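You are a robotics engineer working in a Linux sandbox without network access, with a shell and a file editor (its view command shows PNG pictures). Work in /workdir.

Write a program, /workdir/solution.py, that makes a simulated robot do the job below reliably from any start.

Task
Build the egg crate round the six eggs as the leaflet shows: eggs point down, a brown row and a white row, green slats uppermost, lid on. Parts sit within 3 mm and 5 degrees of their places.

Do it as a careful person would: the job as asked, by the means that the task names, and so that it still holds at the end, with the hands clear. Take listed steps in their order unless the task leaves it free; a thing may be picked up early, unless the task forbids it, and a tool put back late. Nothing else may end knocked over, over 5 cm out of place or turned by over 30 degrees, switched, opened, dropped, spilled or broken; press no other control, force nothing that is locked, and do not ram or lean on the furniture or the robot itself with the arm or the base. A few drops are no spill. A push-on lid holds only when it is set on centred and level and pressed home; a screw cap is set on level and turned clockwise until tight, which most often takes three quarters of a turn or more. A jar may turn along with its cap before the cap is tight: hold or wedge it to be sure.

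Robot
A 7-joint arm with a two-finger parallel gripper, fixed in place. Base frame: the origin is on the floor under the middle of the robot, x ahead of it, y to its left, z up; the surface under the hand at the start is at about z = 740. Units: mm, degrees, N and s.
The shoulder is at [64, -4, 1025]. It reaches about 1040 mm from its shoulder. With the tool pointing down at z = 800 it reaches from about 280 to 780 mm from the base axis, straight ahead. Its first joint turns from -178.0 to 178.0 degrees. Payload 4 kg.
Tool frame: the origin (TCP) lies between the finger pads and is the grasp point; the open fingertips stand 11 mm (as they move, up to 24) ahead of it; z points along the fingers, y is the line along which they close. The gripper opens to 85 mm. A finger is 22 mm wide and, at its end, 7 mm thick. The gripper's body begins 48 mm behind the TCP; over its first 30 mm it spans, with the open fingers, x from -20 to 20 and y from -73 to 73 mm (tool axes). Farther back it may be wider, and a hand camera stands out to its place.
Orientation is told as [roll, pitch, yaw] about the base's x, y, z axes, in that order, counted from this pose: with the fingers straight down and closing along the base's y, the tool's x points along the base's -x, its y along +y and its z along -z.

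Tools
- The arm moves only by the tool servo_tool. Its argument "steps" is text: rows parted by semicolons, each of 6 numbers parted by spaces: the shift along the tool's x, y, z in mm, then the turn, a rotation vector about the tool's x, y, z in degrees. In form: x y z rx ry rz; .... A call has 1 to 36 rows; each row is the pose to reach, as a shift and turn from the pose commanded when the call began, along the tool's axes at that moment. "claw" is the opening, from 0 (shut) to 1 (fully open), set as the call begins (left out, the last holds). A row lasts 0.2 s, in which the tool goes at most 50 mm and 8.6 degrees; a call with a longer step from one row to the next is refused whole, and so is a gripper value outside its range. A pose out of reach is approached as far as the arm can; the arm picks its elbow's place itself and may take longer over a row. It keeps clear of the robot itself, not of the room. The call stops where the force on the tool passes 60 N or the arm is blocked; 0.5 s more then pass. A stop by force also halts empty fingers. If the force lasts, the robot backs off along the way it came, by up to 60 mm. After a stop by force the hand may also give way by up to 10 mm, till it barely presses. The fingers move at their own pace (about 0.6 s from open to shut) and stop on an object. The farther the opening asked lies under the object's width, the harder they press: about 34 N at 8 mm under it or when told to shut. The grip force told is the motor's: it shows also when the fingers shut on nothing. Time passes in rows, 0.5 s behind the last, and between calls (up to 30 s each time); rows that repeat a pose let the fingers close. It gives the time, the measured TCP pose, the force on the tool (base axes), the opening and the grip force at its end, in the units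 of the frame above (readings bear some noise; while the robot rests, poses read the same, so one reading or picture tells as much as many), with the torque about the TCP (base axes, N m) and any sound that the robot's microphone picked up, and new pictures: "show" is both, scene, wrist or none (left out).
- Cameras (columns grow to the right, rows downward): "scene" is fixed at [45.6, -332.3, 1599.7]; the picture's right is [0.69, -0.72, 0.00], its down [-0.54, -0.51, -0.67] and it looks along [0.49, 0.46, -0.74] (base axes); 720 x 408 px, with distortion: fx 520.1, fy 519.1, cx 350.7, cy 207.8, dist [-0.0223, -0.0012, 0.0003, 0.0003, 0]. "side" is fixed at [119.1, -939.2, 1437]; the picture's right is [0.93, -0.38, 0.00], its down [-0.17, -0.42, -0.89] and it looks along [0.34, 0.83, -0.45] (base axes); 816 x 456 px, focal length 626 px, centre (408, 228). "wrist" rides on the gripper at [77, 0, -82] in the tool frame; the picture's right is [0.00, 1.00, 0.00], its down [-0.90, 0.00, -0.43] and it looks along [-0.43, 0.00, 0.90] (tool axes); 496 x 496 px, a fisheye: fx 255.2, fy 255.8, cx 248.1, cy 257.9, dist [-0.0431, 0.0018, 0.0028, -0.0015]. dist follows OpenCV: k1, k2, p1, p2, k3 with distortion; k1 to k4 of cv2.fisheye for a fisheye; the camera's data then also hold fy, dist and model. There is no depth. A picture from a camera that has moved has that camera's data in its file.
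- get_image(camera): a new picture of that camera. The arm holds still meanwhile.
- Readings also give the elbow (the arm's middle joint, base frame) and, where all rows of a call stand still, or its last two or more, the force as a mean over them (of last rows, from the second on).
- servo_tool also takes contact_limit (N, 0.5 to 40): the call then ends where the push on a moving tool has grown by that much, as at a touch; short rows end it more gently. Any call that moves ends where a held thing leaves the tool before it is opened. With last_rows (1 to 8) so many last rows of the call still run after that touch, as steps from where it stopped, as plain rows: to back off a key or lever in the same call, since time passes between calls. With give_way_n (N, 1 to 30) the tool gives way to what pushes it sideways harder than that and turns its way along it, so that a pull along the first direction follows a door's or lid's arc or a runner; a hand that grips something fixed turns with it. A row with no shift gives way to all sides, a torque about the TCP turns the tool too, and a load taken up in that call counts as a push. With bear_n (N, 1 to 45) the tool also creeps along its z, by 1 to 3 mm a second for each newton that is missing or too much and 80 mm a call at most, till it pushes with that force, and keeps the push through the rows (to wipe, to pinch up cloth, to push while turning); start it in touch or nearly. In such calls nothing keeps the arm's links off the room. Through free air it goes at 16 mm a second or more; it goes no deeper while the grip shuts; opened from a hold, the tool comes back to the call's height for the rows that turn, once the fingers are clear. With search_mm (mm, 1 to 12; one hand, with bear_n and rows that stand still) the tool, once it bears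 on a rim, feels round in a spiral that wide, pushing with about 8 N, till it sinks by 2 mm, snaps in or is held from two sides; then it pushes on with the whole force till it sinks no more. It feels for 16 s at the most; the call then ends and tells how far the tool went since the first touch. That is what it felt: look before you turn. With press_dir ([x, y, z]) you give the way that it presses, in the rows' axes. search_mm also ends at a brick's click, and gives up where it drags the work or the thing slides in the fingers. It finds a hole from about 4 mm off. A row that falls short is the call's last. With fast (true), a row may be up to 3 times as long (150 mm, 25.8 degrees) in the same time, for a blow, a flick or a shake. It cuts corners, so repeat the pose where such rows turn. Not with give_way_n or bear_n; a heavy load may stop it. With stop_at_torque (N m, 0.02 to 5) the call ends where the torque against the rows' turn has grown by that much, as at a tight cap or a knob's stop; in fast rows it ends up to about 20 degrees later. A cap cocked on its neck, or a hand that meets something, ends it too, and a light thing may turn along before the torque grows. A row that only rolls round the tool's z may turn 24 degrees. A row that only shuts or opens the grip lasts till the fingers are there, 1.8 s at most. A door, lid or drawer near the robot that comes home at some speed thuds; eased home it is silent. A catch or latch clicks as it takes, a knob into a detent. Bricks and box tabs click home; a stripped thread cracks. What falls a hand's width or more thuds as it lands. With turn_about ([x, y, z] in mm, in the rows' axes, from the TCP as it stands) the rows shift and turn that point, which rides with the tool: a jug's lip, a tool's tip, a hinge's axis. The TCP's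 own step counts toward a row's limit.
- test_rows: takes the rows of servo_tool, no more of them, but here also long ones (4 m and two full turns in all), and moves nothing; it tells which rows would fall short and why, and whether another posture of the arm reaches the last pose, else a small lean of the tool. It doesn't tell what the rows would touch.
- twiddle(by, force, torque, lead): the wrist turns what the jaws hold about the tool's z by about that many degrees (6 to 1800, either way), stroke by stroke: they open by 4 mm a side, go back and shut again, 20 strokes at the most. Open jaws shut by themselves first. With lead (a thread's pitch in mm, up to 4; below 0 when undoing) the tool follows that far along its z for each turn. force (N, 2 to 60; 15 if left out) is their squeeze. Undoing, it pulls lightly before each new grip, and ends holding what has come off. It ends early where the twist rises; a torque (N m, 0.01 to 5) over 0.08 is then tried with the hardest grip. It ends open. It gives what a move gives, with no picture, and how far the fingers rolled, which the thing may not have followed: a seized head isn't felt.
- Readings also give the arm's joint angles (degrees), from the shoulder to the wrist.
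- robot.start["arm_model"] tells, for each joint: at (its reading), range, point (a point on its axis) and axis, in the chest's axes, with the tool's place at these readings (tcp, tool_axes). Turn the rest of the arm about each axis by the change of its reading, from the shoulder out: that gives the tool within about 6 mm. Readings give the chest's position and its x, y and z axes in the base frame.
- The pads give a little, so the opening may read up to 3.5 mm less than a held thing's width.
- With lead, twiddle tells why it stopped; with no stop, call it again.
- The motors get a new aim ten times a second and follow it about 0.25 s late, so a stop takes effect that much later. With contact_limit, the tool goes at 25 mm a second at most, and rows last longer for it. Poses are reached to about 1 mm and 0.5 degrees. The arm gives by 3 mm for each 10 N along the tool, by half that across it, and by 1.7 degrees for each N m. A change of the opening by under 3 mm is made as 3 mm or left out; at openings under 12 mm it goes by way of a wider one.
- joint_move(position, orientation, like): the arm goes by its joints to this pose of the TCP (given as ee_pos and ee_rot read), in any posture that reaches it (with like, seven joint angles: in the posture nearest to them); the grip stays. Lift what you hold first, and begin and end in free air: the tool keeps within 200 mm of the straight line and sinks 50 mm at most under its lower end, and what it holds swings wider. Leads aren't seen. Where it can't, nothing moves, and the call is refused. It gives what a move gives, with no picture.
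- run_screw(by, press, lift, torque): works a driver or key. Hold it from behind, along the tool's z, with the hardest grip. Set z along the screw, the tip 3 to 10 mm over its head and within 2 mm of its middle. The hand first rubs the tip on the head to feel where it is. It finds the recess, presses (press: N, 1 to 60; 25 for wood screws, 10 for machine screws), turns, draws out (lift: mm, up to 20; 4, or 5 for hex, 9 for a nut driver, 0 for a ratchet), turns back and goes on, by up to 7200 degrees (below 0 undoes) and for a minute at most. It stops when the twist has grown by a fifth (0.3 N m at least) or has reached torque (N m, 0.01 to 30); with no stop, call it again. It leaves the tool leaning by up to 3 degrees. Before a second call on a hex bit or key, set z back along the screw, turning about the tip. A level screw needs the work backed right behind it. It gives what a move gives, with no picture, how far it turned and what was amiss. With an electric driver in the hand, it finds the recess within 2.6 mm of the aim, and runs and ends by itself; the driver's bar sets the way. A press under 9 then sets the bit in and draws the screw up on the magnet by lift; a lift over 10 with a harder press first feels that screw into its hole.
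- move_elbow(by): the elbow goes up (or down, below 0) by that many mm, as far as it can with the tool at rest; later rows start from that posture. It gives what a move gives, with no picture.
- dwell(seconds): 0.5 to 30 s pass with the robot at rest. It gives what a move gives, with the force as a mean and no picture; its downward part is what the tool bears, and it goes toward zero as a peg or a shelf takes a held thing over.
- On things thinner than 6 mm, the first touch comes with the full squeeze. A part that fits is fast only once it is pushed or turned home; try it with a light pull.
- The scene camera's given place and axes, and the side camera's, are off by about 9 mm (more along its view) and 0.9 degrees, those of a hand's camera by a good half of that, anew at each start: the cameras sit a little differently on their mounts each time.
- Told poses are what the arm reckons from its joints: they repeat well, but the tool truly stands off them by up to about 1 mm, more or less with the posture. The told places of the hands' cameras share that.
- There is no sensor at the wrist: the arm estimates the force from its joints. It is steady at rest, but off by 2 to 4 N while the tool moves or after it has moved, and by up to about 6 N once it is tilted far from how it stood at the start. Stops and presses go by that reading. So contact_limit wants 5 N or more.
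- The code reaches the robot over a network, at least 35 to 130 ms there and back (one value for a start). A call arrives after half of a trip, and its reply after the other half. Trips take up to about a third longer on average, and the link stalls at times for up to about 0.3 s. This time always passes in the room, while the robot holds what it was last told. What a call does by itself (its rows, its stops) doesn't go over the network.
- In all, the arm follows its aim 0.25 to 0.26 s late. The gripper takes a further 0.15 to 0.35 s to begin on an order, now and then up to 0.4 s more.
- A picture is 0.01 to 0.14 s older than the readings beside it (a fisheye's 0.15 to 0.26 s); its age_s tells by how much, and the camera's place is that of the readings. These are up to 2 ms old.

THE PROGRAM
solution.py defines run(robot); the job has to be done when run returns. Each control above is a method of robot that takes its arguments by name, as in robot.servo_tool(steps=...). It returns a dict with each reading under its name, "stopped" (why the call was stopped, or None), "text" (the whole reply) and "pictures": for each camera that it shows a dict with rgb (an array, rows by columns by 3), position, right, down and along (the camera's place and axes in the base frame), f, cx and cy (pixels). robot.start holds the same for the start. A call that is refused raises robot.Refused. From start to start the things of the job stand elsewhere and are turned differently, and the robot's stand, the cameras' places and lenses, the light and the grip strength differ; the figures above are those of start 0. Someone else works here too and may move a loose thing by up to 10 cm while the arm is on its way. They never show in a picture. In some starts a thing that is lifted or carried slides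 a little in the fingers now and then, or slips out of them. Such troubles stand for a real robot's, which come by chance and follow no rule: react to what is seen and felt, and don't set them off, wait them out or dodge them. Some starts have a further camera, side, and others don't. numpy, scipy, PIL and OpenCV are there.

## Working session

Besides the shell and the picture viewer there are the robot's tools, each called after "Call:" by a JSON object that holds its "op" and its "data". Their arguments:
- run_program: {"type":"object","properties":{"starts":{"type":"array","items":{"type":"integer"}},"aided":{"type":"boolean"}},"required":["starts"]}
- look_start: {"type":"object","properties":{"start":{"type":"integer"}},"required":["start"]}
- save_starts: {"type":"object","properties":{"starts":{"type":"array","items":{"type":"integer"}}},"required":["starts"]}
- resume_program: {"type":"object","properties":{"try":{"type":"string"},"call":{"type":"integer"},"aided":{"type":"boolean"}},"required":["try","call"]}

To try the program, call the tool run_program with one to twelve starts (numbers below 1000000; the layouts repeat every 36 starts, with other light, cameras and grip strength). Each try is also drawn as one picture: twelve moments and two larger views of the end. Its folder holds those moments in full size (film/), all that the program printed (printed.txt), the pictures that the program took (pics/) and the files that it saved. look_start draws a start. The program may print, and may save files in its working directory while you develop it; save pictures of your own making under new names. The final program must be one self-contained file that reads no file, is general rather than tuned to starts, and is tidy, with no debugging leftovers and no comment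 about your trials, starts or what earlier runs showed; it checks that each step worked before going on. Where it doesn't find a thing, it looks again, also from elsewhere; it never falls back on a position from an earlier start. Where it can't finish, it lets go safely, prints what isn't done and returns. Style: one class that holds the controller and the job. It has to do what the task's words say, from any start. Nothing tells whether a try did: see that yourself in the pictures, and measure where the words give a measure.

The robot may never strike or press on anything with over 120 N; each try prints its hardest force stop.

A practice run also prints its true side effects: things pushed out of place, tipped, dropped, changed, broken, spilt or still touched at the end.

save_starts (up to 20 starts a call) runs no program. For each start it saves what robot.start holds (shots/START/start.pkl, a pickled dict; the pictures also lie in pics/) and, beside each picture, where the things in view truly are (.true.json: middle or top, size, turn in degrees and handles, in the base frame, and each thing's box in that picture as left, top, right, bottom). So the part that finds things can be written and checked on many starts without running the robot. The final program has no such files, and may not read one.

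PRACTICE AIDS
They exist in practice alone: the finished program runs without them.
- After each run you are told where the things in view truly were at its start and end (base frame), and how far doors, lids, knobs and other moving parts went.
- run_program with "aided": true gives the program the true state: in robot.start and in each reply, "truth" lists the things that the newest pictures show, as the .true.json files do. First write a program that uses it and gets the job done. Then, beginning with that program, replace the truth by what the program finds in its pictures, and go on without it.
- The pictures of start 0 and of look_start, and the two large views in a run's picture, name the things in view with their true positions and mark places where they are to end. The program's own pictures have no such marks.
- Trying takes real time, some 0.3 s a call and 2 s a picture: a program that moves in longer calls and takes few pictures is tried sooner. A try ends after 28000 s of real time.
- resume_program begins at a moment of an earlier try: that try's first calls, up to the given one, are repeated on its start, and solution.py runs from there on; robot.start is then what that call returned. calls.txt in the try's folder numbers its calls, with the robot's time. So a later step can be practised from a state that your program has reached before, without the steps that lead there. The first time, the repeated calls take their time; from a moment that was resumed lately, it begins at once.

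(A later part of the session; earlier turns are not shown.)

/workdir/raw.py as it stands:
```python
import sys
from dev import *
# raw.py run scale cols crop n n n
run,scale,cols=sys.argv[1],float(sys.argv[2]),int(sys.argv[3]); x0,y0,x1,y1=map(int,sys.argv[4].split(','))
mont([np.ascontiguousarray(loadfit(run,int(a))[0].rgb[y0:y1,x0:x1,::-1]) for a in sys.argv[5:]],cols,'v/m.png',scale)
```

```bash
cd /workdir && python3 -c "
import pickle,numpy as np
np.set_printoptions(suppress=True,linewidth=170,precision=2)
r=pickle.load(open('runs/009_start4/res.pkl','rb'))
names=['r0.25','r0.5','r1.2','r2.4','r5','one1.2','one2','one3']
for t in (0,1,2):
    for i,n in enumerate(names):
        print('long  ',r['long'][t*8+i]); print('%-6s'%n,r[n][t])
    print('dwell ',r['dwell'][t])
    for k in range(3):
        for m in range(2): print('seq   ',r['seq1.2_%d'%k][2*t+m])
    for m in range(4): print('zig   ',r['zig'][4*t+m])
"; sed -n 20,32p runs/009_start4/calls.txt | cut -c1-300
```

```text
long   [-0.36 -0.51 -0.23  0.07  0.1   0.04 -0.9  -0.8  -1.7 ]
r0.25  [ 0.65  0.09 -0.36  0.07  0.    0.04 -0.7  -0.3   0.7 ]
long   [-0.07  0.51  0.31  0.08  0.02  0.07 -1.1  -1.7   0.1 ]
r0.5   [-0.13  0.67  0.06 -0.02  0.12  0.07 -0.3   0.2   0.6 ]
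long   [ 0.02  0.13  0.05 -0.08 -0.19 -0.15 -1.2   0.8  -1.6 ]
r1.2   [-0.25  0.1   0.61  0.02 -0.19 -0.15 -1.1   1.3  -1.  ]
long   [ 0.2  -0.28  0.09  0.09  0.2  -0.08 -1.2   0.5  -1.3 ]
r2.4   [-0.46 -0.23  0.19  0.09  0.2  -0.08 -0.5   0.8   0.  ]
long   [-0.19  0.04 -0.31  0.09 -0.04 -0.06 -0.9   1.   -1.2 ]
r5     [-0.12  0.07  0.2  -0.01 -0.04 -0.06 -0.6  -0.7  -0.3 ]
long   [-0.06  1.01 -0.34  0.21 -0.22 -0.09 -0.3   1.6  -2.2 ]
one1.2 [-0.13  0.81 -0.09  0.31 -0.22 -0.09 -0.3   1.3  -1.8 ]
long   [-0.45 -0.   -0.75 -0.11  0.27 -0.   -0.8   0.   -0.8 ]
one2   [-0.56  0.1  -0.23 -0.01  0.27 -0.   -1.5   1.7  -0.5 ]
long   [-0.4   0.53 -0.13  0.14 -0.25  0.05 -0.5   0.4  -0.7 ]
one3   [-0.19  0.35  0.65  0.14 -0.25  0.05  0.5   0.4  -0.6 ]
dwell  [ 0.02  0.34  0.29  0.14 -0.25  0.05  0.5   0.5  -0.6 ]
seq    [-0.32 -0.02 -0.06  0.14 -0.25  0.05  0.5   0.5  -1.  ]
seq    [-0.02  0.2  -0.01  0.14 -0.25  0.05 -0.9   0.1  -0.9 ]
seq    [-0.14  0.09 -0.19  0.14 -0.25  0.05 -2.    1.   -0.2 ]
seq    [-0.18  0.06 -0.24  0.14 -0.25  0.05 -1.5   0.7   0.3 ]
seq    [-0.49  0.07 -0.05  0.14 -0.25  0.05 -1.7   0.8   0.5 ]
seq    [-0.49  0.24 -0.08  0.14 -0.25  0.05 -1.8   0.6   1.7 ]
zig    [-0.15 -0.07  0.09  0.14 -0.25  0.05 -1.5   2.3   0.5 ]
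zig    [-0.18  0.42 -0.27  0.14 -0.25  0.05 -1.8   1.5  -0.5 ]
zig    [-0.19  0.07  0.    0.14 -0.25  0.05 -2.3   0.5  -0.7 ]
zig    [-0.28  0.37 -0.27  0.14 -0.25  0.05 -1.5   0.7  -0.7 ]
long   [ 0.16 -0.01  0.12  0.12  0.08 -0.24 -0.6   2.5   0.6 ]
r0.25  [ 0.05  0.07 -0.26  0.12 -0.02 -0.24 -0.7   1.1  -0.5 ]
long   [ 0.2  -0.11 -0.23  0.06  0.21 -0.13 -3.5   1.8  -0.5 ]
r0.5   [-0.1   0.06  0.16  0.09  0.21 -0.23 -3.2   2.2  -0.8 ]
long   [-0.24  0.12 -0.31 -0.06  0.01 -0.25 -1.7   1.5  -0.6 ]
r1.2   [ 0.24 -0.43  0.21 -0.06  0.01 -0.25 -2.7   2.3   1.1 ]
long   [ 0.59  0.35  0.34 -0.    0.2   0.32 -2.3   1.1  -1.1 ]
r2.4   [ 0.09  0.35  0.56 -0.08  0.2   0.22 -3.    3.   -0.2 ]
long   [ 0.56  0.41  0.31 -0.24 -0.2   0.16 -2.6   2.9  -1.9 ]
r5     [ 0.16  0.32  0.47 -0.24 -0.2   0.16 -2.    2.1  -0.4 ]
long   [ 0.15  0.3  -0.44 -0.11 -0.01 -0.09  0.    2.   -1.  ]
one1.2 [-0.08  0.27  0.5  -0.11 -0.01 -0.09 -2.2   1.9  -0.6 ]
long   [-0.23 -0.05  0.16 -0.04  0.12 -0.15 -2.4   2.    0.3 ]
one2   [ 0.01 -0.03  0.55 -0.04  0.12 -0.15 -2.1   2.    0.1 ]
long   [ 0.23  0.26 -0.62 -0.02  0.05 -0.08 -1.3   1.8  -1.3 ]
one3   [-0.36  0.17  0.04 -0.12  0.05 -0.08 -1.5   1.8  -0.3 ]
dwell  [-0.19  0.15 -0.22 -0.02  0.05 -0.08 -1.5   1.9  -0.3 ]
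seq    [-0.18  0.07 -0.36 -0.12  0.05 -0.08 -1.1   1.9   0.3 ]
seq    [-0.05  0.07 -0.16 -0.12  0.05 -0.08 -0.9   1.8   0.5 ]
seq    [-0.07 -0.01 -0.2  -0.12  0.05 -0.08 -1.2   2.2  -0.6 ]
seq    [-0.19  0.13 -0.58 -0.12  0.05 -0.08 -2.1   1.6  -0.3 ]
seq    [-0.31  0.05 -0.24 -0.12  0.05 -0.08 -1.2   2.3  -0.8 ]
seq    [-0.21 -0.24 -0.45 -0.12  0.05 -0.08 -0.3   2.   -1.3 ]
zig    [ 0.72  0.06 -0.15 -0.12  0.05 -0.08 -0.6   1.    0.1 ]
zig    [ 0.02 -0.54 -0.46 -0.02  0.05 -0.08 -1.    1.2  -1.3 ]
zig    [ 0.73 -0.21 -0.12 -0.12  0.05 -0.08 -1.9   1.8  -0.1 ]
zig    [ 0.67  0.3   0.45 -0.12  0.05 -0.08 -1.9   1.8  -0.9 ]
long   [ 0.24  0.27  0.32  0.06 -0.14  0.01 -1.4   1.4  -0.9 ]
r0.25  [-0.22  0.17  0.18  0.06 -0.14  0.01 -0.4   2.3  -0.1 ]
long   [ 0.38  0.02  0.04  0.01 -0.04  0.07 -2.2   1.9  -1.1 ]
r0.5   [ 0.21  0.17 -0.4   0.01 -0.04  0.07 -0.2   0.4  -0.3 ]
long   [-0.14  0.04 -0.07 -0.02 -0.04 -0.03 -1.9   0.4   0.3 ]
r1.2   [-0.62  0.38  0.23  0.08 -0.04 -0.03 -0.5   1.2   0.2 ]
long   [-0.41 -0.32  0.09  0.17  0.23 -0.12  0.1   0.7  -0.3 ]
r2.4   [-0.23  0.81 -0.1   0.05  0.23 -0.02 -1.4   0.7   0.6 ]
long   [ 0.15  0.19  0.1  -0.07 -0.16 -0.15 -2.2   1.1  -2.1 ]
r5     [ 0.09  0.07 -0.16  0.03 -0.06 -0.16 -0.9   1.   -1.  ]
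long   [-0.26 -0.14  0.53 -0.18  0.06 -0.08 -1.4   0.6  -0.8 ]
one1.2 [-0.2  -0.21  0.2  -0.28  0.06 -0.08 -1.2   0.2  -0.7 ]
long   [ 0.17 -0.01  0.54  0.05  0.05  0.08 -2.2   1.1  -0.8 ]
one2   [-0.44  0.2   0.27  0.05  0.05  0.08 -0.9   0.4   0.  ]
long   [-0.13 -0.1  -0.42  0.23  0.14 -0.09 -1.8   0.3  -0.2 ]
one3   [-0.3  -0.04  0.07  0.33  0.04 -0.09 -2.8   2.6   0.8 ]
dwell  [-0.13 -0.03 -0.19  0.23  0.14 -0.09 -2.9   2.6   0.8 ]
seq    [-0.24  0.02 -0.15  0.23  0.04 -0.09 -2.9   0.6  -0.2 ]
seq    [-0.3  -0.11 -0.42  0.33  0.04 -0.09 -1.6   0.6  -0.4 ]
seq    [-0.04 -0.29 -0.29  0.23  0.04 -0.09 -1.8  -0.2   0.5 ]
seq    [ 0.11 -0.35 -0.09  0.23  0.04 -0.09 -0.8   0.7  -0.9 ]
seq    [ 0.02 -0.3  -0.15  0.23  0.04 -0.09 -0.4   1.3  -1.2 ]
seq    [-0.22 -0.32 -0.45  0.23  0.14 -0.09 -0.8   0.6  -1.5 ]
zig    [-0.39  0.24 -0.39  0.33  0.14 -0.09 -1.    0.4  -0.7 ]
zig    [-0.23  0.79 -0.59  0.23  0.14 -0.09 -0.9   1.4   0.  ]
zig    [ 0.    0.71 -0.24  0.23  0.14 -0.09 -0.8   0.8  -0.9 ]
zig    [-0.1   0.97 -0.31  0.23  0.14 -0.09 -1.5   1.5  -1.  ]
20 36.6 s servo_tool
21 37.4 s servo_tool
22 38.1 s servo_tool
23 38.9 s servo_tool
24 39.6 s servo_tool
25 40.4 s servo_tool
26 41.1 s servo_tool
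27 41.9 s servo_tool
28 42.7 s servo_tool
29 43.4 s servo_tool
30 48.0 s servo_tool
31 52.6 s servo_tool
32 53.5 s servo_tool
```

```bash
cd /workdir && python3 -c "
import pickle,numpy as np
np.set_printoptions(suppress=True,linewidth=170,precision=2)
L=pickle.load(open('runs/005_start0/log.pkl','rb'))
for l in L[:30]: print(l['ee_pos'],l['ee_rot'])
"; ls runs/00[3-6]*; head -c 3000 runs/006_start0/printed.txt
```

```text
[619.9, 237.4, 929.5] [0.0, 0.0, 0.2]
[649.8, 236.6, 879.9] [0.0, 0.0, 0.2]
[649.9, 237.4, 879.9] [-0.1, 0.1, -45.0]
[650.2, 237.1, 879.7] [-0.2, 0.1, -89.8]
[650.2, 236.9, 879.4] [-0.1, 0.0, -134.8]
[649.6, 237.6, 879.5] [-0.3, 0.0, -179.7]
[650.1, 237.4, 879.9] [0.1, -0.1, 134.9]
[650.1, 237.3, 879.4] [-0.1, -0.1, 90.1]
[650.2, 237.5, 861.5] [0.1, 0.0, 90.0]
[649.8, 297.3, 861.4] [0.1, 0.0, 90.1]
[649.4, 277.8, 874.5] [0.0, 20.0, 90.0]
[649.9, 237.5, 861.8] [0.1, 0.0, 180.0]
[589.5, 237.3, 862.0] [0.1, 0.0, 180.0]
[609.9, 237.4, 875.2] [-0.1, 20.1, 179.9]
[650.0, 237.4, 862.2] [0.1, -0.2, -90.2]
[649.8, 177.8, 861.9] [0.0, 0.1, -90.1]
[649.7, 197.5, 874.9] [-0.1, 19.8, -90.1]
[649.9, 237.4, 861.7] [0.0, -0.2, -0.2]
[709.7, 237.5, 861.6] [0.0, -0.1, -0.2]
[689.7, 237.3, 874.7] [0.0, -0.2, -0.3]
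[650.2, 236.9, 899.8] [0.0, -19.8, 0.1]
[600.0, 237.6, 870.2] [0.1, -30.0, 0.0]
[639.9, 170.6, 869.5] [0.1, -29.9, 0.0]
[640.0, 300.1, 869.5] [0.1, -29.9, 0.0]
[559.6, 465.5, 879.5] [-0.1, -20.1, 0.2]
[539.6, 464.6, 829.4] [0.0, -35.1, 0.0]
[699.5, 465.0, 830.1] [0.2, -25.1, -0.2]
[729.2, 465.6, 830.4] [-0.1, -34.9, 0.3]
[599.7, 440.3, 880.3] [0.2, -0.1, 0.0]
[599.8, 439.8, 880.1] [0.0, 10.0, -90.0]
runs/003_start0:
calls.txt
film
film.png
log.pkl
pics
printed.txt
solution.py

runs/004_start0:
calls.txt
film
film.png
pics
printed.txt
solution.py

runs/005_start0:
calls.txt
film
film.png
log.pkl
pics
printed.txt
solution.py

runs/006_start0:
D.pkl
calls.txt
film
film.png
log.pkl
pics
printed.txt
solution.py
go [420. 237. 860.] [-90.   0.   0.] t 3.4 err [-0.1  0.4  0.1] [0.1 0.1 0. ] F [-1.2, -1.0, 0.7] T [0.01, -0.19, 0.05] w 0.0 27.9 None [ 42  30  13 106  -9  46  66]
go [425. 242. 865.] [-90.   0.   0.] t 105.2 err [-1.5 -1.6 -1.6] [0.1 0.1 0.1] F [-0.4, -0.9, -0.4] T [0.08, 0.03, 0.12] w 0.0 27.2 None [ 42  30  13 104  -9  47  65]
[423.4, 240.3, 863.5] [-0.1, 0.1, -89.9] [-0.3, -0.9, -0.2] [42.1, 29.8, 12.8, 104.4, -8.9, 46.8, 65.2]
[423.3, 240.3, 863.4] [-0.1, 0.1, -89.9] [-0.4, -0.7, -0.4] [42.1, 29.8, 12.8, 104.4, -8.9, 46.8, 65.2]
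[423.3, 240.3, 863.4] [-0.1, 0.1, -89.9] [-0.6, -0.9, -0.4] [42.1, 29.8, 12.8, 104.4, -8.9, 46.8, 65.2]
[423.3, 240.3, 863.4] [-0.1, 0.1, -89.9] [-0.5, -0.9, -0.2] [42.1, 29.8, 12.8, 104.4, -8.9, 46.8, 65.2]
go [420. 237. 775.] [-90.   0.   0.] t 112.8 err [-1.  -1.7 -1.9] [0.1 0.1 0. ] F [-0.2, -0.3, 0.5] T [-0.2, 0.01, 0.21] w 0.0 27.0 None [ 40  39  11 110 -13  32  69]
go [420. 237. 755.] [-90.   0.   0.] t 114.7 err [-1.1 -0.9  8.6] [0.1 0.1 0.1] F [-0.9, 0.3, 0.7] T [-0.17, -0.15, 0.06] w 0.0 26.8 stopped in row 7: the force on the tool changed by as much as was asked; the commanded pose now lies on the row's line, as far along as the tool got [ 40  40  10 110 -13  31  69]
time_s: 114.7
ee_pos: [418.9, 236.1, 763.6]
ee_rot: [-0.1, 0.1, -89.9]
ft_force: [-0.9, 0.3, 0.7]
torque: [-0.17, -0.15, 0.06]
grip_width: 0.0
grasp_force: 26.8
joint angles: [40.0, 40.4, 10.1, 109.9, -13.1, 30.8, 69.1]
elbow: [273.0, 172.2, 1344.0]
joints allow a turn about the tool's z of: [290.0, -180.0]
chest position: [0.1, -0.1, 1024.8]
chest axes: [[1.0, 0.0, 0.0], [0.0, 1.0, 0.0], [0.0, 0.0, 1.0]]
stopped in row 7: the force on the tool changed by as much as was asked; the commanded pose now lies on the row's line, as far along as the tool got
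time_s: 114.7
ee_pos: [418.9, 236.1, 763.6]
ee_rot: [-0.1, 0.1, -89.9]
ft_force: [-0.9, 0.3, 0.7]
torque: [-0.17, -0.15, 0.06]
grip_width: 0.0
grasp_force: 26.8
joint angles: [40.0, 40.4, 10.1, 109.9, -13.1, 30.8, 69.1]
elbow: [273.0, 172.2, 1344.0]
joints allow a turn about the tool's z of: [290.0, -180.0]
chest position: [0.1, -0.1, 1024.8]
chest axes: [[1.0, 0.0, 0.0], [0.0, 1.0, 0.0], [0.0, 0.0, 1.0]]
stopped in row 7: the force on the tool changed by as much as was asked; the commanded pose now lies on the row's line, as far along as the tool got
[418.9, 236.1, 763.6] [-0.7, 0.3, 0.6]
[418.9, 236.1, 763.6] [-0.8, 0.2, 0.5]
[418.9, 236.1, 763.6] [-0.9, 0.4, 0.6]
[418.2, 235.5, 774.0] [-0.1, -0.4, 0.3]
go [420. 237. 767.] [-90.   0.   0.] t 119.6 err [-0.2  0.1  0. ] [0.1 0.1 0.1] F [-0.1, -1.2, -0.1] T [0.17, 0.03, 0.07] w 0.0 27.2 None [ 40  40  10 110 -13  31  69]
go [420.  237.  766.3] [-90.   0.   0.] t 120.8 err [-0.4  0.2 -0.3] [0.1 0.1 0.1] F [-0.7, -0.5, 0.0] T [0.07, -0.06, 0.22] w 0.0 27.4 None [ 40  40  10 110 -13  31  69]
go [420.  237.  765.6] [-90.   0.   0.] t 121.9 err [-0.4  0.  -0.6] [0.1 0.1 0.1] F [-0.4, -0.4, 0.0] T [0.03, -0.02, 0.25] w 0.0 27.5 None [ 40  40  10 110 -
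```

```bash
cd /workdir && grep -n "D\b\|D\[" -n runs/006_start0/solution.py | head; sed -n '/^def run/,$p' runs/006_start0/solution.py | head -40; python3 -c "
import pickle,numpy as np
np.set_printoptions(suppress=True,linewidth=170,precision=2)
D=pickle.load(open('runs/006_start0/D.pkl','rb'))
print(type(D),len(D))
for d in D[:110]: print(*[np.array(x) if not isinstance(x,str) else x for x in d])
"
```

```text
47:    b=B(robot); D=[]
51:        l=b.last; D.append((tag,b.p.copy(),l['ee_pos'],l['ee_rot'],l['joint angles'],l['ft_force']))
58:    pickle.dump(D,open('D.pkl','wb'))
def run(robot):
    b=B(robot); D=[]
    p=np.array([420,237,860.])
    b.go(p,[-90,0,0],hold=2,claw=0)
    def rec(tag):
        l=b.last; D.append((tag,b.p.copy(),l['ee_pos'],l['ee_rot'],l['joint angles'],l['ft_force']))
    for ax in range(3):
        for k in list(range(0,30))+list(range(30,0,-2)):
            q=p.copy(); q[ax]+=0.15*k; b.go(q,hold=0,quiet=True); rec(ax)
    b.go(p+[5,5,5],hold=0)
    for k in range(4):
        b.last=robot.dwell(seconds=1); print(b.last['ee_pos'],b.last['ee_rot'],b.last['ft_force'],b.last['joint angles'])
    pickle.dump(D,open('D.pkl','wb'))
    b.go([420,237,775],hold=1)
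    l=b.go([420,237,755],step=2,hold=0,contact_limit=6); print(l['text'])
    for k in range(3):
        l=robot.servo_tool(steps='0 0 0 0 0 0;0 0 0 0 0 0'); print(l['ee_pos'],l['ft_force'])
    l=robot.servo_tool(steps='0 0 -10 0 0 0;0 0 -10 0 0 0'); print(l['ee_pos'],l['ft_force']); b.last=l; b.sync()
    for z in np.arange(767,760,-0.7): b.go([420,237,z],[-90,0,0],hold=2)
    b.go([420,237,800],hold=2)
    for w in (85,60,43,30,16,12,9,6,4,10,0):
        b.go([420,237,800],hold=5,claw=w/85); b.snap('w%d'%w)
    b.save()
<class 'list'> 135
0 [420. 237. 860.] [419.9 237.4 860. ] [ -0.1   0.1 -89.9] [ 42.3  29.7  13.1 105.5  -9.2  45.8  65.6] [-1.4 -0.9  0.9]
0 [420.15 237.   860.  ] [419.9 237.5 860.1] [ -0.1   0.1 -89.9] [ 42.3  29.7  13.1 105.5  -9.2  45.8  65.6] [-1.4 -0.9  0.7]
0 [420.3 237.  860. ] [419.9 237.5 860.1] [ -0.1   0.1 -89.9] [ 42.3  29.7  13.1 105.5  -9.2  45.8  65.6] [-1.5 -1.   0.8]
0 [420.45 237.   860.  ] [419.9 237.5 860.1] [ -0.1   0.1 -89.9] [ 42.3  29.7  13.1 105.5  -9.2  45.8  65.6] [-1.3 -1.1  0.9]
0 [420.6 237.  860. ] [419.9 237.5 860.1] [ -0.1   0.1 -89.9] [ 42.3  29.7  13.1 105.5  -9.2  45.8  65.6] [-1.4 -1.1  0.9]
0 [420.75 237.   860.  ] [419.9 237.5 860.1] [ -0.1   0.1 -89.9] [ 42.3  29.7  13.1 105.5  -9.2  45.8  65.6] [-1.4 -1.   0.7]
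0 [420.9 237.  860. ] [419.9 237.5 860.1] [ -0.1   0.1 -89.9] [ 42.3  29.7  13.1 105.5  -9.2  45.8  65.6] [-1.4 -0.9  1. ]
0 [421.05 237.   860.  ] [420.7 236.8 860.2] [ -0.1   0.1 -89.9] [ 42.2  29.7  13.  105.4  -9.2  45.9  65.7] [-1.  -0.6  0.2]
0 [421.2 237.  860. ] [420.6 236.8 860.2] [ -0.1   0.1 -89.9] [ 42.2  29.7  13.1 105.4  -9.2  45.9  65.7] [-1.  -0.8  0.3]
0 [421.35 237.   860.  ] [420.6 236.8 860.2] [ -0.1   0.1 -89.9] [ 42.2  29.7  13.  105.4  -9.2  45.9  65.7] [-0.9 -0.8  0.4]
0 [421.5 237.  860. ] [420.6 236.8 860.2] [ -0.1   0.1 -89.9] [ 42.2  29.7  13.1 105.4  -9.2  45.9  65.7] [-0.8 -0.7  0.3]
0 [421.65 237.   860.  ] [421.3 237.3 860. ] [ -0.1   0.1 -89.9] [ 42.2  29.8  13.  105.2  -9.2  46.   65.6] [-1.3 -1.   0. ]
0 [421.8 237.  860. ] [421.2 237.2 860. ] [ -0.1   0.1 -89.9] [ 42.2  29.8  13.  105.3  -9.2  46.   65.6] [-1.3 -1.   0. ]
0 [421.95 237.   860.  ] [421.2 237.2 860. ] [ -0.1   0.1 -89.9] [ 42.2  29.8  13.  105.3  -9.2  46.   65.6] [-1.3 -0.9 -0.2]
0 [422.1 237.  860. ] [421.2 237.2 860. ] [ -0.1   0.1 -89.9] [ 42.2  29.8  13.  105.3  -9.2  46.   65.6] [-1.2 -1.1 -0.1]
0 [422.25 237.   860.  ] [421.2 237.2 860. ] [ -0.1   0.1 -89.9] [ 42.2  29.8  13.  105.3  -9.2  46.   65.6] [-1.3 -1.2 -0.2]
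0 [422.4 237.  860. ] [421.2 237.2 860. ] [ -0.1   0.1 -89.9] [ 42.2  29.8  13.  105.3  -9.2  46.   65.6] [-1.3 -1.2 -0.2]
0 [422.55 237.   860.  ] [421.2 237.2 860. ] [ -0.1   0.1 -89.9] [ 42.2  29.8  13.  105.3  -9.2  46.   65.6] [-1.3 -1.1  0. ]
0 [422.7 237.  860. ] [421.2 237.2 860. ] [ -0.1   0.1 -89.9] [ 42.2  29.8  13.  105.3  -9.2  46.   65.6] [-1.4 -1.2 -0.4]
0 [422.85 237.   860.  ] [421.2 237.2 860. ] [ -0.1   0.1 -89.9] [ 42.2  29.8  13.  105.3  -9.2  46.   65.6] [-1.4 -0.9 -0.3]
0 [423. 237. 860.] [421.2 237.2 860. ] [ -0.1   0.1 -89.9] [ 42.2  29.8  13.  105.3  -9.2  46.   65.6] [-1.2 -1.  -0.2]
0 [423.15 237.   860.  ] [422.  236.5 860.2] [ -0.1   0.1 -89.9] [ 42.   29.8  13.  105.2  -9.2  46.   65.8] [-0.4 -0.8 -0.4]
0 [423.3 237.  860. ] [421.9 236.5 860.1] [ -0.1   0.1 -89.9] [ 42.   29.9  13.  105.2  -9.2  46.   65.8] [-0.4 -0.9 -0.2]
0 [423.45 237.   860.  ] [421.9 236.5 860.1] [ -0.1   0.1 -89.9] [ 42.   29.9  13.  105.2  -9.2  46.   65.8] [-0.5 -0.9 -0.1]
0 [423.6 237.  860. ] [422.6 237.4 860.3] [ -0.1   0.1 -89.9] [ 42.1  30.   13.  105.   -9.2  46.1  65.7] [-1.4 -1.2 -0.7]
0 [423.75 237.   860.  ] [422.5 237.3 860.2] [ -0.1   0.1 -89.9] [ 42.1  30.   13.  105.   -9.2  46.1  65.7] [-1.6 -1.3 -0.5]
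0 [423.9 237.  860. ] [422.5 237.3 860.3] [ -0.1   0.1 -89.9] [ 42.1  29.9  13.  105.   -9.2  46.1  65.7] [-1.6 -1.7 -0.6]
0 [424.05 237.   860.  ] [422.5 237.3 860.3] [ -0.1   0.1 -89.9] [ 42.1  29.9  13.  105.   -9.2  46.1  65.7] [-1.5 -1.3 -0.5]
0 [424.2 237.  860. ] [422.5 237.3 860.2] [ -0.1   0.1 -89.9] [ 42.1  30.   13.  105.   -9.2  46.1  65.7] [-1.6 -1.2 -0.5]
0 [424.35 237.   860.  ] [422.5 237.3 860.3] [ -0.1   0.1 -89.9] [ 42.1  29.9  13.  105.   -9.2  46.1  65.7] [-1.7 -1.2 -0.6]
0 [424.5 237.  860. ] [422.5 237.3 860.2] [ -0.1   0.1 -89.9] [ 42.1  30.   13.  105.   -9.2  46.1  65.7] [-1.6 -1.2 -0.6]
0 [424.2 237.  860. ] [422.5 237.3 860.2] [ -0.1   0.1 -89.9] [ 42.1  30.   13.  105.   -9.2  46.1  65.7] [-1.5 -1.4 -0.7]
0 [423.9 237.  860. ] [422.5 237.3 860.2] [ -0.1   0.1 -89.9] [ 42.1  30.   13.  105.   -9.2  46.1  65.7] [-1.6 -1.2 -0.8]
0 [423.6 237.  860. ] [422.5 237.3 860.3] [ -0.1   0.1 -89.9] [ 42.1  30.   13.  105.   -9.2  46.1  65.7] [-1.6 -1.1 -0.4]
0 [423.3 237.  860. ] [421.8 236.5 860.3] [ -0.1   0.1 -89.9] [ 42.   29.8  13.  105.2  -9.2  46.   65.8] [-0.3 -0.6  0.8]
0 [423. 237. 860.] [421.3 237.4 860.2] [ -0.1   0.1 -89.9] [ 42.2  29.8  13.  105.2  -9.1  46.   65.6] [-0.6 -0.8  0.6]
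0 [422.7 237.  860. ] [421.3 237.4 860.3] [ -0.1   0.1 -89.9] [ 42.2  29.8  13.  105.2  -9.1  46.   65.6] [-0.5 -0.6  0.6]
0 [422.4 237.  860. ] [421.3 237.4 860.3] [ -0.1   0.1 -89.9] [ 42.2  29.8  13.  105.2  -9.1  46.   65.6] [-0.4 -0.6  0.3]
0 [422.1 237.  860. ] [420.9 237.  860.3] [ -0.1   0.1 -89.9] [ 42.2  29.7  13.  105.4  -9.1  45.9  65.6] [-0.8 -0.8  1.2]
0 [421.8 237.  860. ] [420.8 237.  860. ] [ -0.1   0.1 -89.9] [ 42.2  29.8  13.  105.4  -9.1  45.9  65.6] [-1.  -0.9  1.1]
0 [421.5 237.  860. ] [419.6 237.8 860. ] [ -0.1   0.1 -89.9] [ 42.3  29.8  13.  105.4  -9.1  45.9  65.5] [-1.2 -0.7  0.5]
0 [421.2 237.  860. ] [419.1 237.  860. ] [ -0.1   0.1 -89.9] [ 42.3  29.6  13.  105.6  -9.1  45.7  65.5] [-1.6 -0.7 -0.5]
0 [420.9 237.  860. ] [419.2 237.1 860. ] [ -0.1   0.1 -89.9] [ 42.3  29.7  13.  105.6  -9.1  45.8  65.5] [-1.5 -0.4 -0.9]
0 [420.6 237.  860. ] [419.2 237.  860. ] [ -0.1   0.1 -89.9] [ 42.3  29.7  13.  105.6  -9.1  45.8  65.5] [-1.7 -0.7 -0.8]
0 [420.3 237.  860. ] [419.2 237.1 860. ] [ -0.1   0.1 -89.9] [ 42.3  29.7  13.  105.6  -9.1  45.8  65.5] [-1.4 -0.8 -0.8]
1 [420. 237. 860.] [418.2 237.  859.9] [ -0.1   0.1 -90. ] [ 42.3  29.6  13.  105.8  -9.1  45.7  65.4] [-1.5 -0.6 -0.5]
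1 [420.   237.15 860.  ] [418.5 237.1 859.9] [ -0.1   0.1 -89.9] [ 42.3  29.6  12.9 105.8  -9.1  45.7  65.5] [-1.2 -0.3  0.2]
1 [420.  237.3 860. ] [418.5 237.  859.9] [ -0.1   0.1 -89.9] [ 42.3  29.6  12.9 105.8  -9.1  45.7  65.5] [-1.3 -0.4  0.4]
1 [420.   237.45 860.  ] [418.5 237.1 859.9] [ -0.1   0.1 -89.9] [ 42.3  29.6  12.9 105.8  -9.1  45.7  65.5] [-1.3 -0.5  0.3]
1 [420.  237.6 860. ] [418.5 237.  859.9] [ -0.1   0.1 -89.9] [ 42.3  29.6  12.9 105.8  -9.1  45.7  65.5] [-1.4 -0.3  0.4]
1 [420.   237.75 860.  ] [418.5 237.1 859.9] [ -0.1   0.1 -89.9] [ 42.3  29.6  12.9 105.8  -9.1  45.7  65.5] [-1.1 -0.4  0.2]
1 [420.  237.9 860. ] [417.7 237.5 859.9] [ -0.1   0.1 -89.9] [ 42.4  29.6  12.9 105.8  -9.1  45.6  65.3] [-0.6 -1.2 -0.3]
1 [420.   238.05 860.  ] [417.8 237.5 860. ] [ -0.1   0.1 -89.9] [ 42.4  29.6  12.9 105.8  -9.1  45.6  65.3] [-0.9 -1.2 -0.3]
1 [420.  238.2 860. ] [418.6 238.4 859.8] [ -0.1   0.1 -89.9] [ 42.4  29.7  12.9 105.6  -9.1  45.8  65.3] [ 0.1 -0.4 -0.6]
1 [420.   238.35 860.  ] [418.6 238.4 859.7] [ -0.1   0.1 -89.9] [ 42.4  29.7  12.9 105.6  -9.1  45.7  65.3] [ 0.2 -0.4 -0.5]
1 [420.  238.5 860. ] [418.6 238.4 859.8] [ -0.1   0.1 -89.9] [ 42.4  29.7  12.9 105.6  -9.1  45.7  65.3] [ 0.2 -0.2 -0.6]
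1 [420.   238.65 860.  ] [418.6 238.4 859.8] [ -0.1   0.1 -89.9] [ 42.4  29.7  12.9 105.6  -9.1  45.7  65.3] [ 0.1 -0.3 -0.6]
1 [420.  238.8 860. ] [418.6 238.4 859.8] [ -0.1   0.1 -89.9] [ 42.4  29.7  12.9 105.6  -9.1  45.7  65.3] [ 0.3 -0.3 -0.5]
1 [420.   238.95 860.  ] [418.6 238.4 859.8] [ -0.1   0.1 -89.9] [ 42.4  29.7  12.9 105.6  -9.1  45.7  65.3] [ 0.  -0.3 -0.4]
1 [420.  239.1 860. ] [418.6 238.4 859.8] [ -0.1   0.1 -89.9] [ 42.4  29.7  12.9 105.6  -9.1  45.7  65.3] [ 0.2 -0.3 -0.5]
1 [420.   239.25 860.  ] [418.6 238.4 859.8] [ -0.1   0.1 -89.9] [ 42.4  29.7  12.9 105.6  -9.1  45.7  65.3] [ 0.1 -0.5 -0.5]
1 [420.  239.4 860. ] [418.6 238.4 859.8] [ -0.1   0.1 -89.9] [ 42.4  29.7  12.9 105.6  -9.1  45.7  65.3] [ 0.1 -0.3 -0.4]
1 [420.   239.55 860.  ] [418.6 238.4 859.8] [ -0.1   0.1 -89.9] [ 42.4  29.7  12.9 105.6  -9.1  45.7  65.3] [ 0.2 -0.2 -0.5]
1 [420.  239.7 860. ] [418.6 238.4 859.8] [ -0.1   0.1 -89.9] [ 42.4  29.7  12.9 105.6  -9.1  45.7  65.3] [ 0.4 -0.6 -0.3]
1 [420.   239.85 860.  ] [418.6 238.4 859.8] [ -0.1   0.1 -89.9] [ 42.4  29.7  12.9 105.6  -9.1  45.7  65.3] [ 0.5 -0.3 -0.5]
1 [420. 240. 860.] [417.6 238.9 859.9] [ -0.1   0.1 -89.9] [ 42.6  29.7  12.9 105.6  -9.1  45.7  65.1] [-0.8 -0.7 -0.3]
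1 [420.   240.15 860.  ] [417.7 238.9 860. ] [ -0.1   0.1 -89.9] [ 42.6  29.7  12.9 105.6  -9.1  45.7  65.1] [-0.7 -0.7 -0.2]
1 [420.  240.3 860. ] [418.1 239.2 859.9] [ -0.1   0.1 -89.9] [ 42.6  29.7  12.9 105.5  -9.1  45.8  65.1] [-1.  -1.1 -0.8]
1 [420.   240.45 860.  ] [418.1 239.3 860.2] [ -0.1   0.1 -89.9] [ 42.5  29.7  12.9 105.5  -9.1  45.8  65.1] [-1.1 -1.2 -0.8]
1 [420.  240.6 860. ] [418.1 239.3 860.2] [ -0.1   0.1 -89.9] [ 42.5  29.7  12.9 105.5  -9.1  45.8  65.1] [-1.2 -1.3 -1. ]
1 [420.   240.75 860.  ] [418.1 239.3 860.2] [ -0.1   0.1 -89.9] [ 42.5  29.7  12.9 105.5  -9.1  45.8  65.1] [-1.2 -1.2 -0.9]
1 [420.  240.9 860. ] [418.1 239.3 860.2] [ -0.1   0.1 -89.9] [ 42.5  29.7  12.9 105.5  -9.1  45.8  65.1] [-1.  -1.2 -1. ]
1 [420.   241.05 860.  ] [418.1 239.3 860.2] [ -0.1   0.1 -89.9] [ 42.5  29.7  12.9 105.5  -9.1  45.8  65.1] [-1.2 -1.3 -0.9]
1 [420.  241.2 860. ] [418.1 239.3 860.2] [ -0.1   0.1 -89.9] [ 42.5  29.7  12.9 105.5  -9.1  45.8  65.1] [-1.2 -1.4 -1. ]
1 [420.   241.35 860.  ] [418.1 239.3 860.2] [ -0.1   0.1 -89.9] [ 42.5  29.7  12.9 105.5  -9.1  45.8  65.1] [-0.9 -1.3 -0.8]
1 [420.  241.5 860. ] [419.1 240.  860.1] [ -0.1   0.1 -89.9] [ 42.6  29.8  12.9 105.3  -9.1  45.9  65.1] [-1.8 -0.9 -0.1]
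1 [420.  241.2 860. ] [419.  239.9 860. ] [ -0.1   0.1 -89.9] [ 42.6  29.8  12.9 105.3  -9.1  45.9  65.1] [-1.7 -0.9 -0.2]
1 [420.  240.9 860. ] [417.9 239.4 860.1] [ -0.1   0.1 -89.9] [ 42.5  29.7  12.9 105.5  -9.1  45.8  65.1] [-1.5 -1.9 -1. ]
1 [420.  240.6 860. ] [418.  239.4 860.1] [ -0.1   0.1 -89.9] [ 42.5  29.7  12.9 105.5  -9.1  45.8  65.1] [-1.4 -1.9 -0.7]
1 [420.  240.3 860. ] [418.  239.4 860.1] [ -0.1   0.1 -89.9] [ 42.5  29.7  12.9 105.5  -9.1  45.8  65.1] [-1.5 -2.1 -0.8]
1 [420. 240. 860.] [418.9 238.7 860. ] [ -0.1   0.1 -89.9] [ 42.4  29.7  12.9 105.5  -9.1  45.8  65.2] [-2.  -1.6 -0.4]
1 [420.  239.7 860. ] [418.8 238.7 859.9] [ -0.1   0.1 -89.9] [ 42.4  29.7  12.9 105.5  -9.1  45.8  65.2] [-2.  -1.8 -0.4]
1 [420.  239.4 860. ] [418.1 237.7 860.1] [ -0.1   0.1 -89.9] [ 42.4  29.6  12.9 105.7  -9.   45.7  65.3] [-2.  -2.   0.3]
1 [420.  239.1 860. ] [418.1 237.7 860.1] [ -0.1   0.1 -89.9] [ 42.4  29.6  12.9 105.7  -9.   45.7  65.3] [-2.  -2.3  0.2]
1 [420.  238.8 860. ] [418.1 237.7 860. ] [ -0.1   0.1 -89.9] [ 42.4  29.6  12.9 105.7  -9.   45.7  65.3] [-2.  -2.1  0.2]
1 [420.  238.5 860. ] [418.8 237.1 860.2] [ -0.1   0.1 -89.9] [ 42.2  29.6  12.9 105.7  -9.   45.7  65.4] [-0.3 -2.6  0.5]
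1 [420.  238.2 860. ] [418.8 237.1 860.1] [ -0.1   0.1 -89.9] [ 42.3  29.6  12.9 105.7  -9.   45.7  65.4] [-0.3 -2.4  0.4]
1 [420.  237.9 860. ] [418.  236.7 860. ] [ -0.1   0.1 -89.9] [ 42.2  29.5  12.9 105.9  -9.   45.6  65.4] [-1.8 -0.8 -0.5]
1 [420.  237.6 860. ] [418.  236.7 860.1] [ -0.1   0.1 -89.9] [ 42.2  29.5  12.9 105.9  -9.   45.6  65.4] [-1.7 -0.9 -0.3]
1 [420.  237.3 860. ] [418.6 235.6 860.2] [ -0.1   0.1 -90. ] [ 42.1  29.5  12.9 105.8  -9.   45.7  65.5] [-1.5 -0.4 -1.2]
2 [420. 237. 860.] [418.6 235.7 860.1] [ -0.1   0.1 -89.9] [ 42.1  29.5  12.9 105.8  -9.   45.7  65.5] [-1.8 -0.4 -1.1]
2 [420.   237.   860.15] [418.6 235.7 860.2] [ -0.1   0.1 -89.9] [ 42.1  29.5  12.9 105.8  -9.   45.7  65.5] [-1.5 -0.2 -1.2]
2 [420.  237.  860.3] [418.6 235.7 860.2] [ -0.1   0.1 -89.9] [ 42.1  29.5  12.9 105.8  -9.   45.7  65.5] [-1.7 -0.3 -1. ]
2 [420.   237.   860.45] [418.6 235.7 860.2] [ -0.1   0.1 -89.9] [ 42.1  29.5  12.9 105.8  -9.   45.7  65.5] [-1.5 -0.4 -1.2]
2 [420.  237.  860.6] [418.6 235.7 860.2] [ -0.1   0.1 -89.9] [ 42.1  29.5  12.9 105.8  -9.   45.7  65.5] [-1.6 -0.2 -1.2]
2 [420.   237.   860.75] [418.6 235.7 860.2] [ -0.1   0.1 -89.9] [ 42.1  29.5  12.9 105.8  -9.   45.7  65.5] [-1.7 -0.4 -1.4]
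2 [420.  237.  860.9] [418.6 235.7 860.2] [ -0.1   0.1 -89.9] [ 42.1  29.5  12.9 105.8  -9.   45.7  65.5] [-1.5 -0.4 -1.2]
2 [420.   237.   861.05] [418.6 235.7 860.2] [ -0.1   0.1 -89.9] [ 42.1  29.5  12.9 105.8  -9.   45.7  65.5] [-1.7 -0.4 -1.1]
2 [420.  237.  861.2] [418.7 235.8 861.3] [ -0.1   0.1 -89.9] [ 42.1  29.4  12.9 105.8  -9.   45.8  65.5] [-1.1 -1.3 -1.8]
2 [420.   237.   861.35] [418.7 235.8 861.2] [ -0.1   0.1 -89.9] [ 42.1  29.4  12.9 105.8  -9.   45.8  65.5] [-1.  -1.5 -1.8]
2 [420.  237.  861.5] [418.7 235.8 861.2] [ -0.1   0.1 -89.9] [ 42.1  29.4  12.9 105.8  -9.   45.8  65.5] [-0.9 -1.4 -1.9]
2 [420.   237.   861.65] [418.7 235.8 861.2] [ -0.1   0.1 -89.9] [ 42.1  29.4  12.9 105.8  -9.   45.8  65.5] [-1.2 -1.3 -1.8]
2 [420.  237.  861.8] [418.7 235.8 861.2] [ -0.1   0.1 -89.9] [ 42.1  29.4  12.9 105.8  -9.   45.8  65.5] [-1.  -1.3 -2.1]
2 [420.   237.   861.95] [418.7 235.8 861.2] [ -0.1   0.1 -89.9] [ 42.1  29.4  12.9 105.8  -9.   45.8  65.5] [-1.3 -1.1 -1.9]
2 [420.  237.  862.1] [418.7 235.8 861.2] [ -0.1   0.1 -89.9] [ 42.1  29.4  12.9 105.8  -9.   45.8  65.5] [-1.  -1.5 -1.8]
2 [420.   237.   862.25] [418.7 235.8 861.2] [ -0.1   0.1 -89.9] [ 42.1  29.4  12.9 105.8  -9.   45.8  65.5] [-1.1 -1.3 -1.7]
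2 [420.  237.  862.4] [418.7 235.8 861.2] [ -0.1   0.1 -89.9] [ 42.1  29.4  12.9 105.8  -9.   45.8  65.5] [-1.1 -1.3 -1.7]
2 [420.   237.   862.55] [418.7 235.8 861.2] [ -0.1   0.1 -89.9] [ 42.1  29.4  12.9 105.8  -9.   45.8  65.5] [-1.2 -1.4 -1.8]
2 [420.  237.  862.7] [418.8 235.9 862.3] [ -0.1   0.1 -89.9] [ 42.1  29.3  12.9 105.7  -8.9  46.   65.4] [-0.7 -0.2 -0.3]
2 [420.   237.   862.85] [418.7 235.9 862.2] [ -0.1   0.1 -89.9] [ 42.1  29.3  12.9 105.7  -8.9  46.   65.4] [-1.  -0.5 -0.5]
```

```bash
cd /workdir && grep -E "fit .*view" runs/008_start4/dbg.txt | grep -v frame | awk '{print $2,$4,$5,$6,$7}' | tr '\n' ';'; python3 raw.py 008 4 2 10,130,350,400 22 64 50 7
```

```text
7 10 long divider [-1.92;9 11 long divider [;11 12 long divider [-1.29;13 13 long divider [-0.16;15 14 long divider [-0.1;17 15 long divider [-0.82;19 16 long divider [-0.07;21 17 long divider [-0.03;22 18 short divider [;24 19 short divider [;26 20 short divider [;28 21 short divider [;30 22 short divider [;32 23 short divider [-0.;34 24 short divider [;36 25 short divider [;38 26 short divider [;40 27 short divider [;42 28 short divider [-0.;43 29 short divider [;45 30 short divider [-0.39;47 31 short divider [;49 32 short divider [;50 33 long plain slat;52 34 long plain slat;54 35 long plain slat;56 36 long plain slat;57 37 long plain slat;59 38 long plain slat;61 39 long plain slat;63 40 long plain slat;64 41 short plain slat;66 42 short plain slat;68 43 short plain slat;70 44 short plain slat;71 45 short plain slat;73 46 short plain slat;75 47 short plain slat;77 48 short plain slat;78 49 long green slat;80 50 long green slat;82 51 long green slat;84 52 long green slat;85 53 long green slat;87 54 long green slat;89 55 long green slat;91 56 long green slat;93 57 long green slat;94 58 short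 green slat;96 59 short green slat;98 60 short green slat;100 61 short green slat;101 62 short green slat;103 63 short green slat;105 64 short green slat;107 65 short green slat;
```

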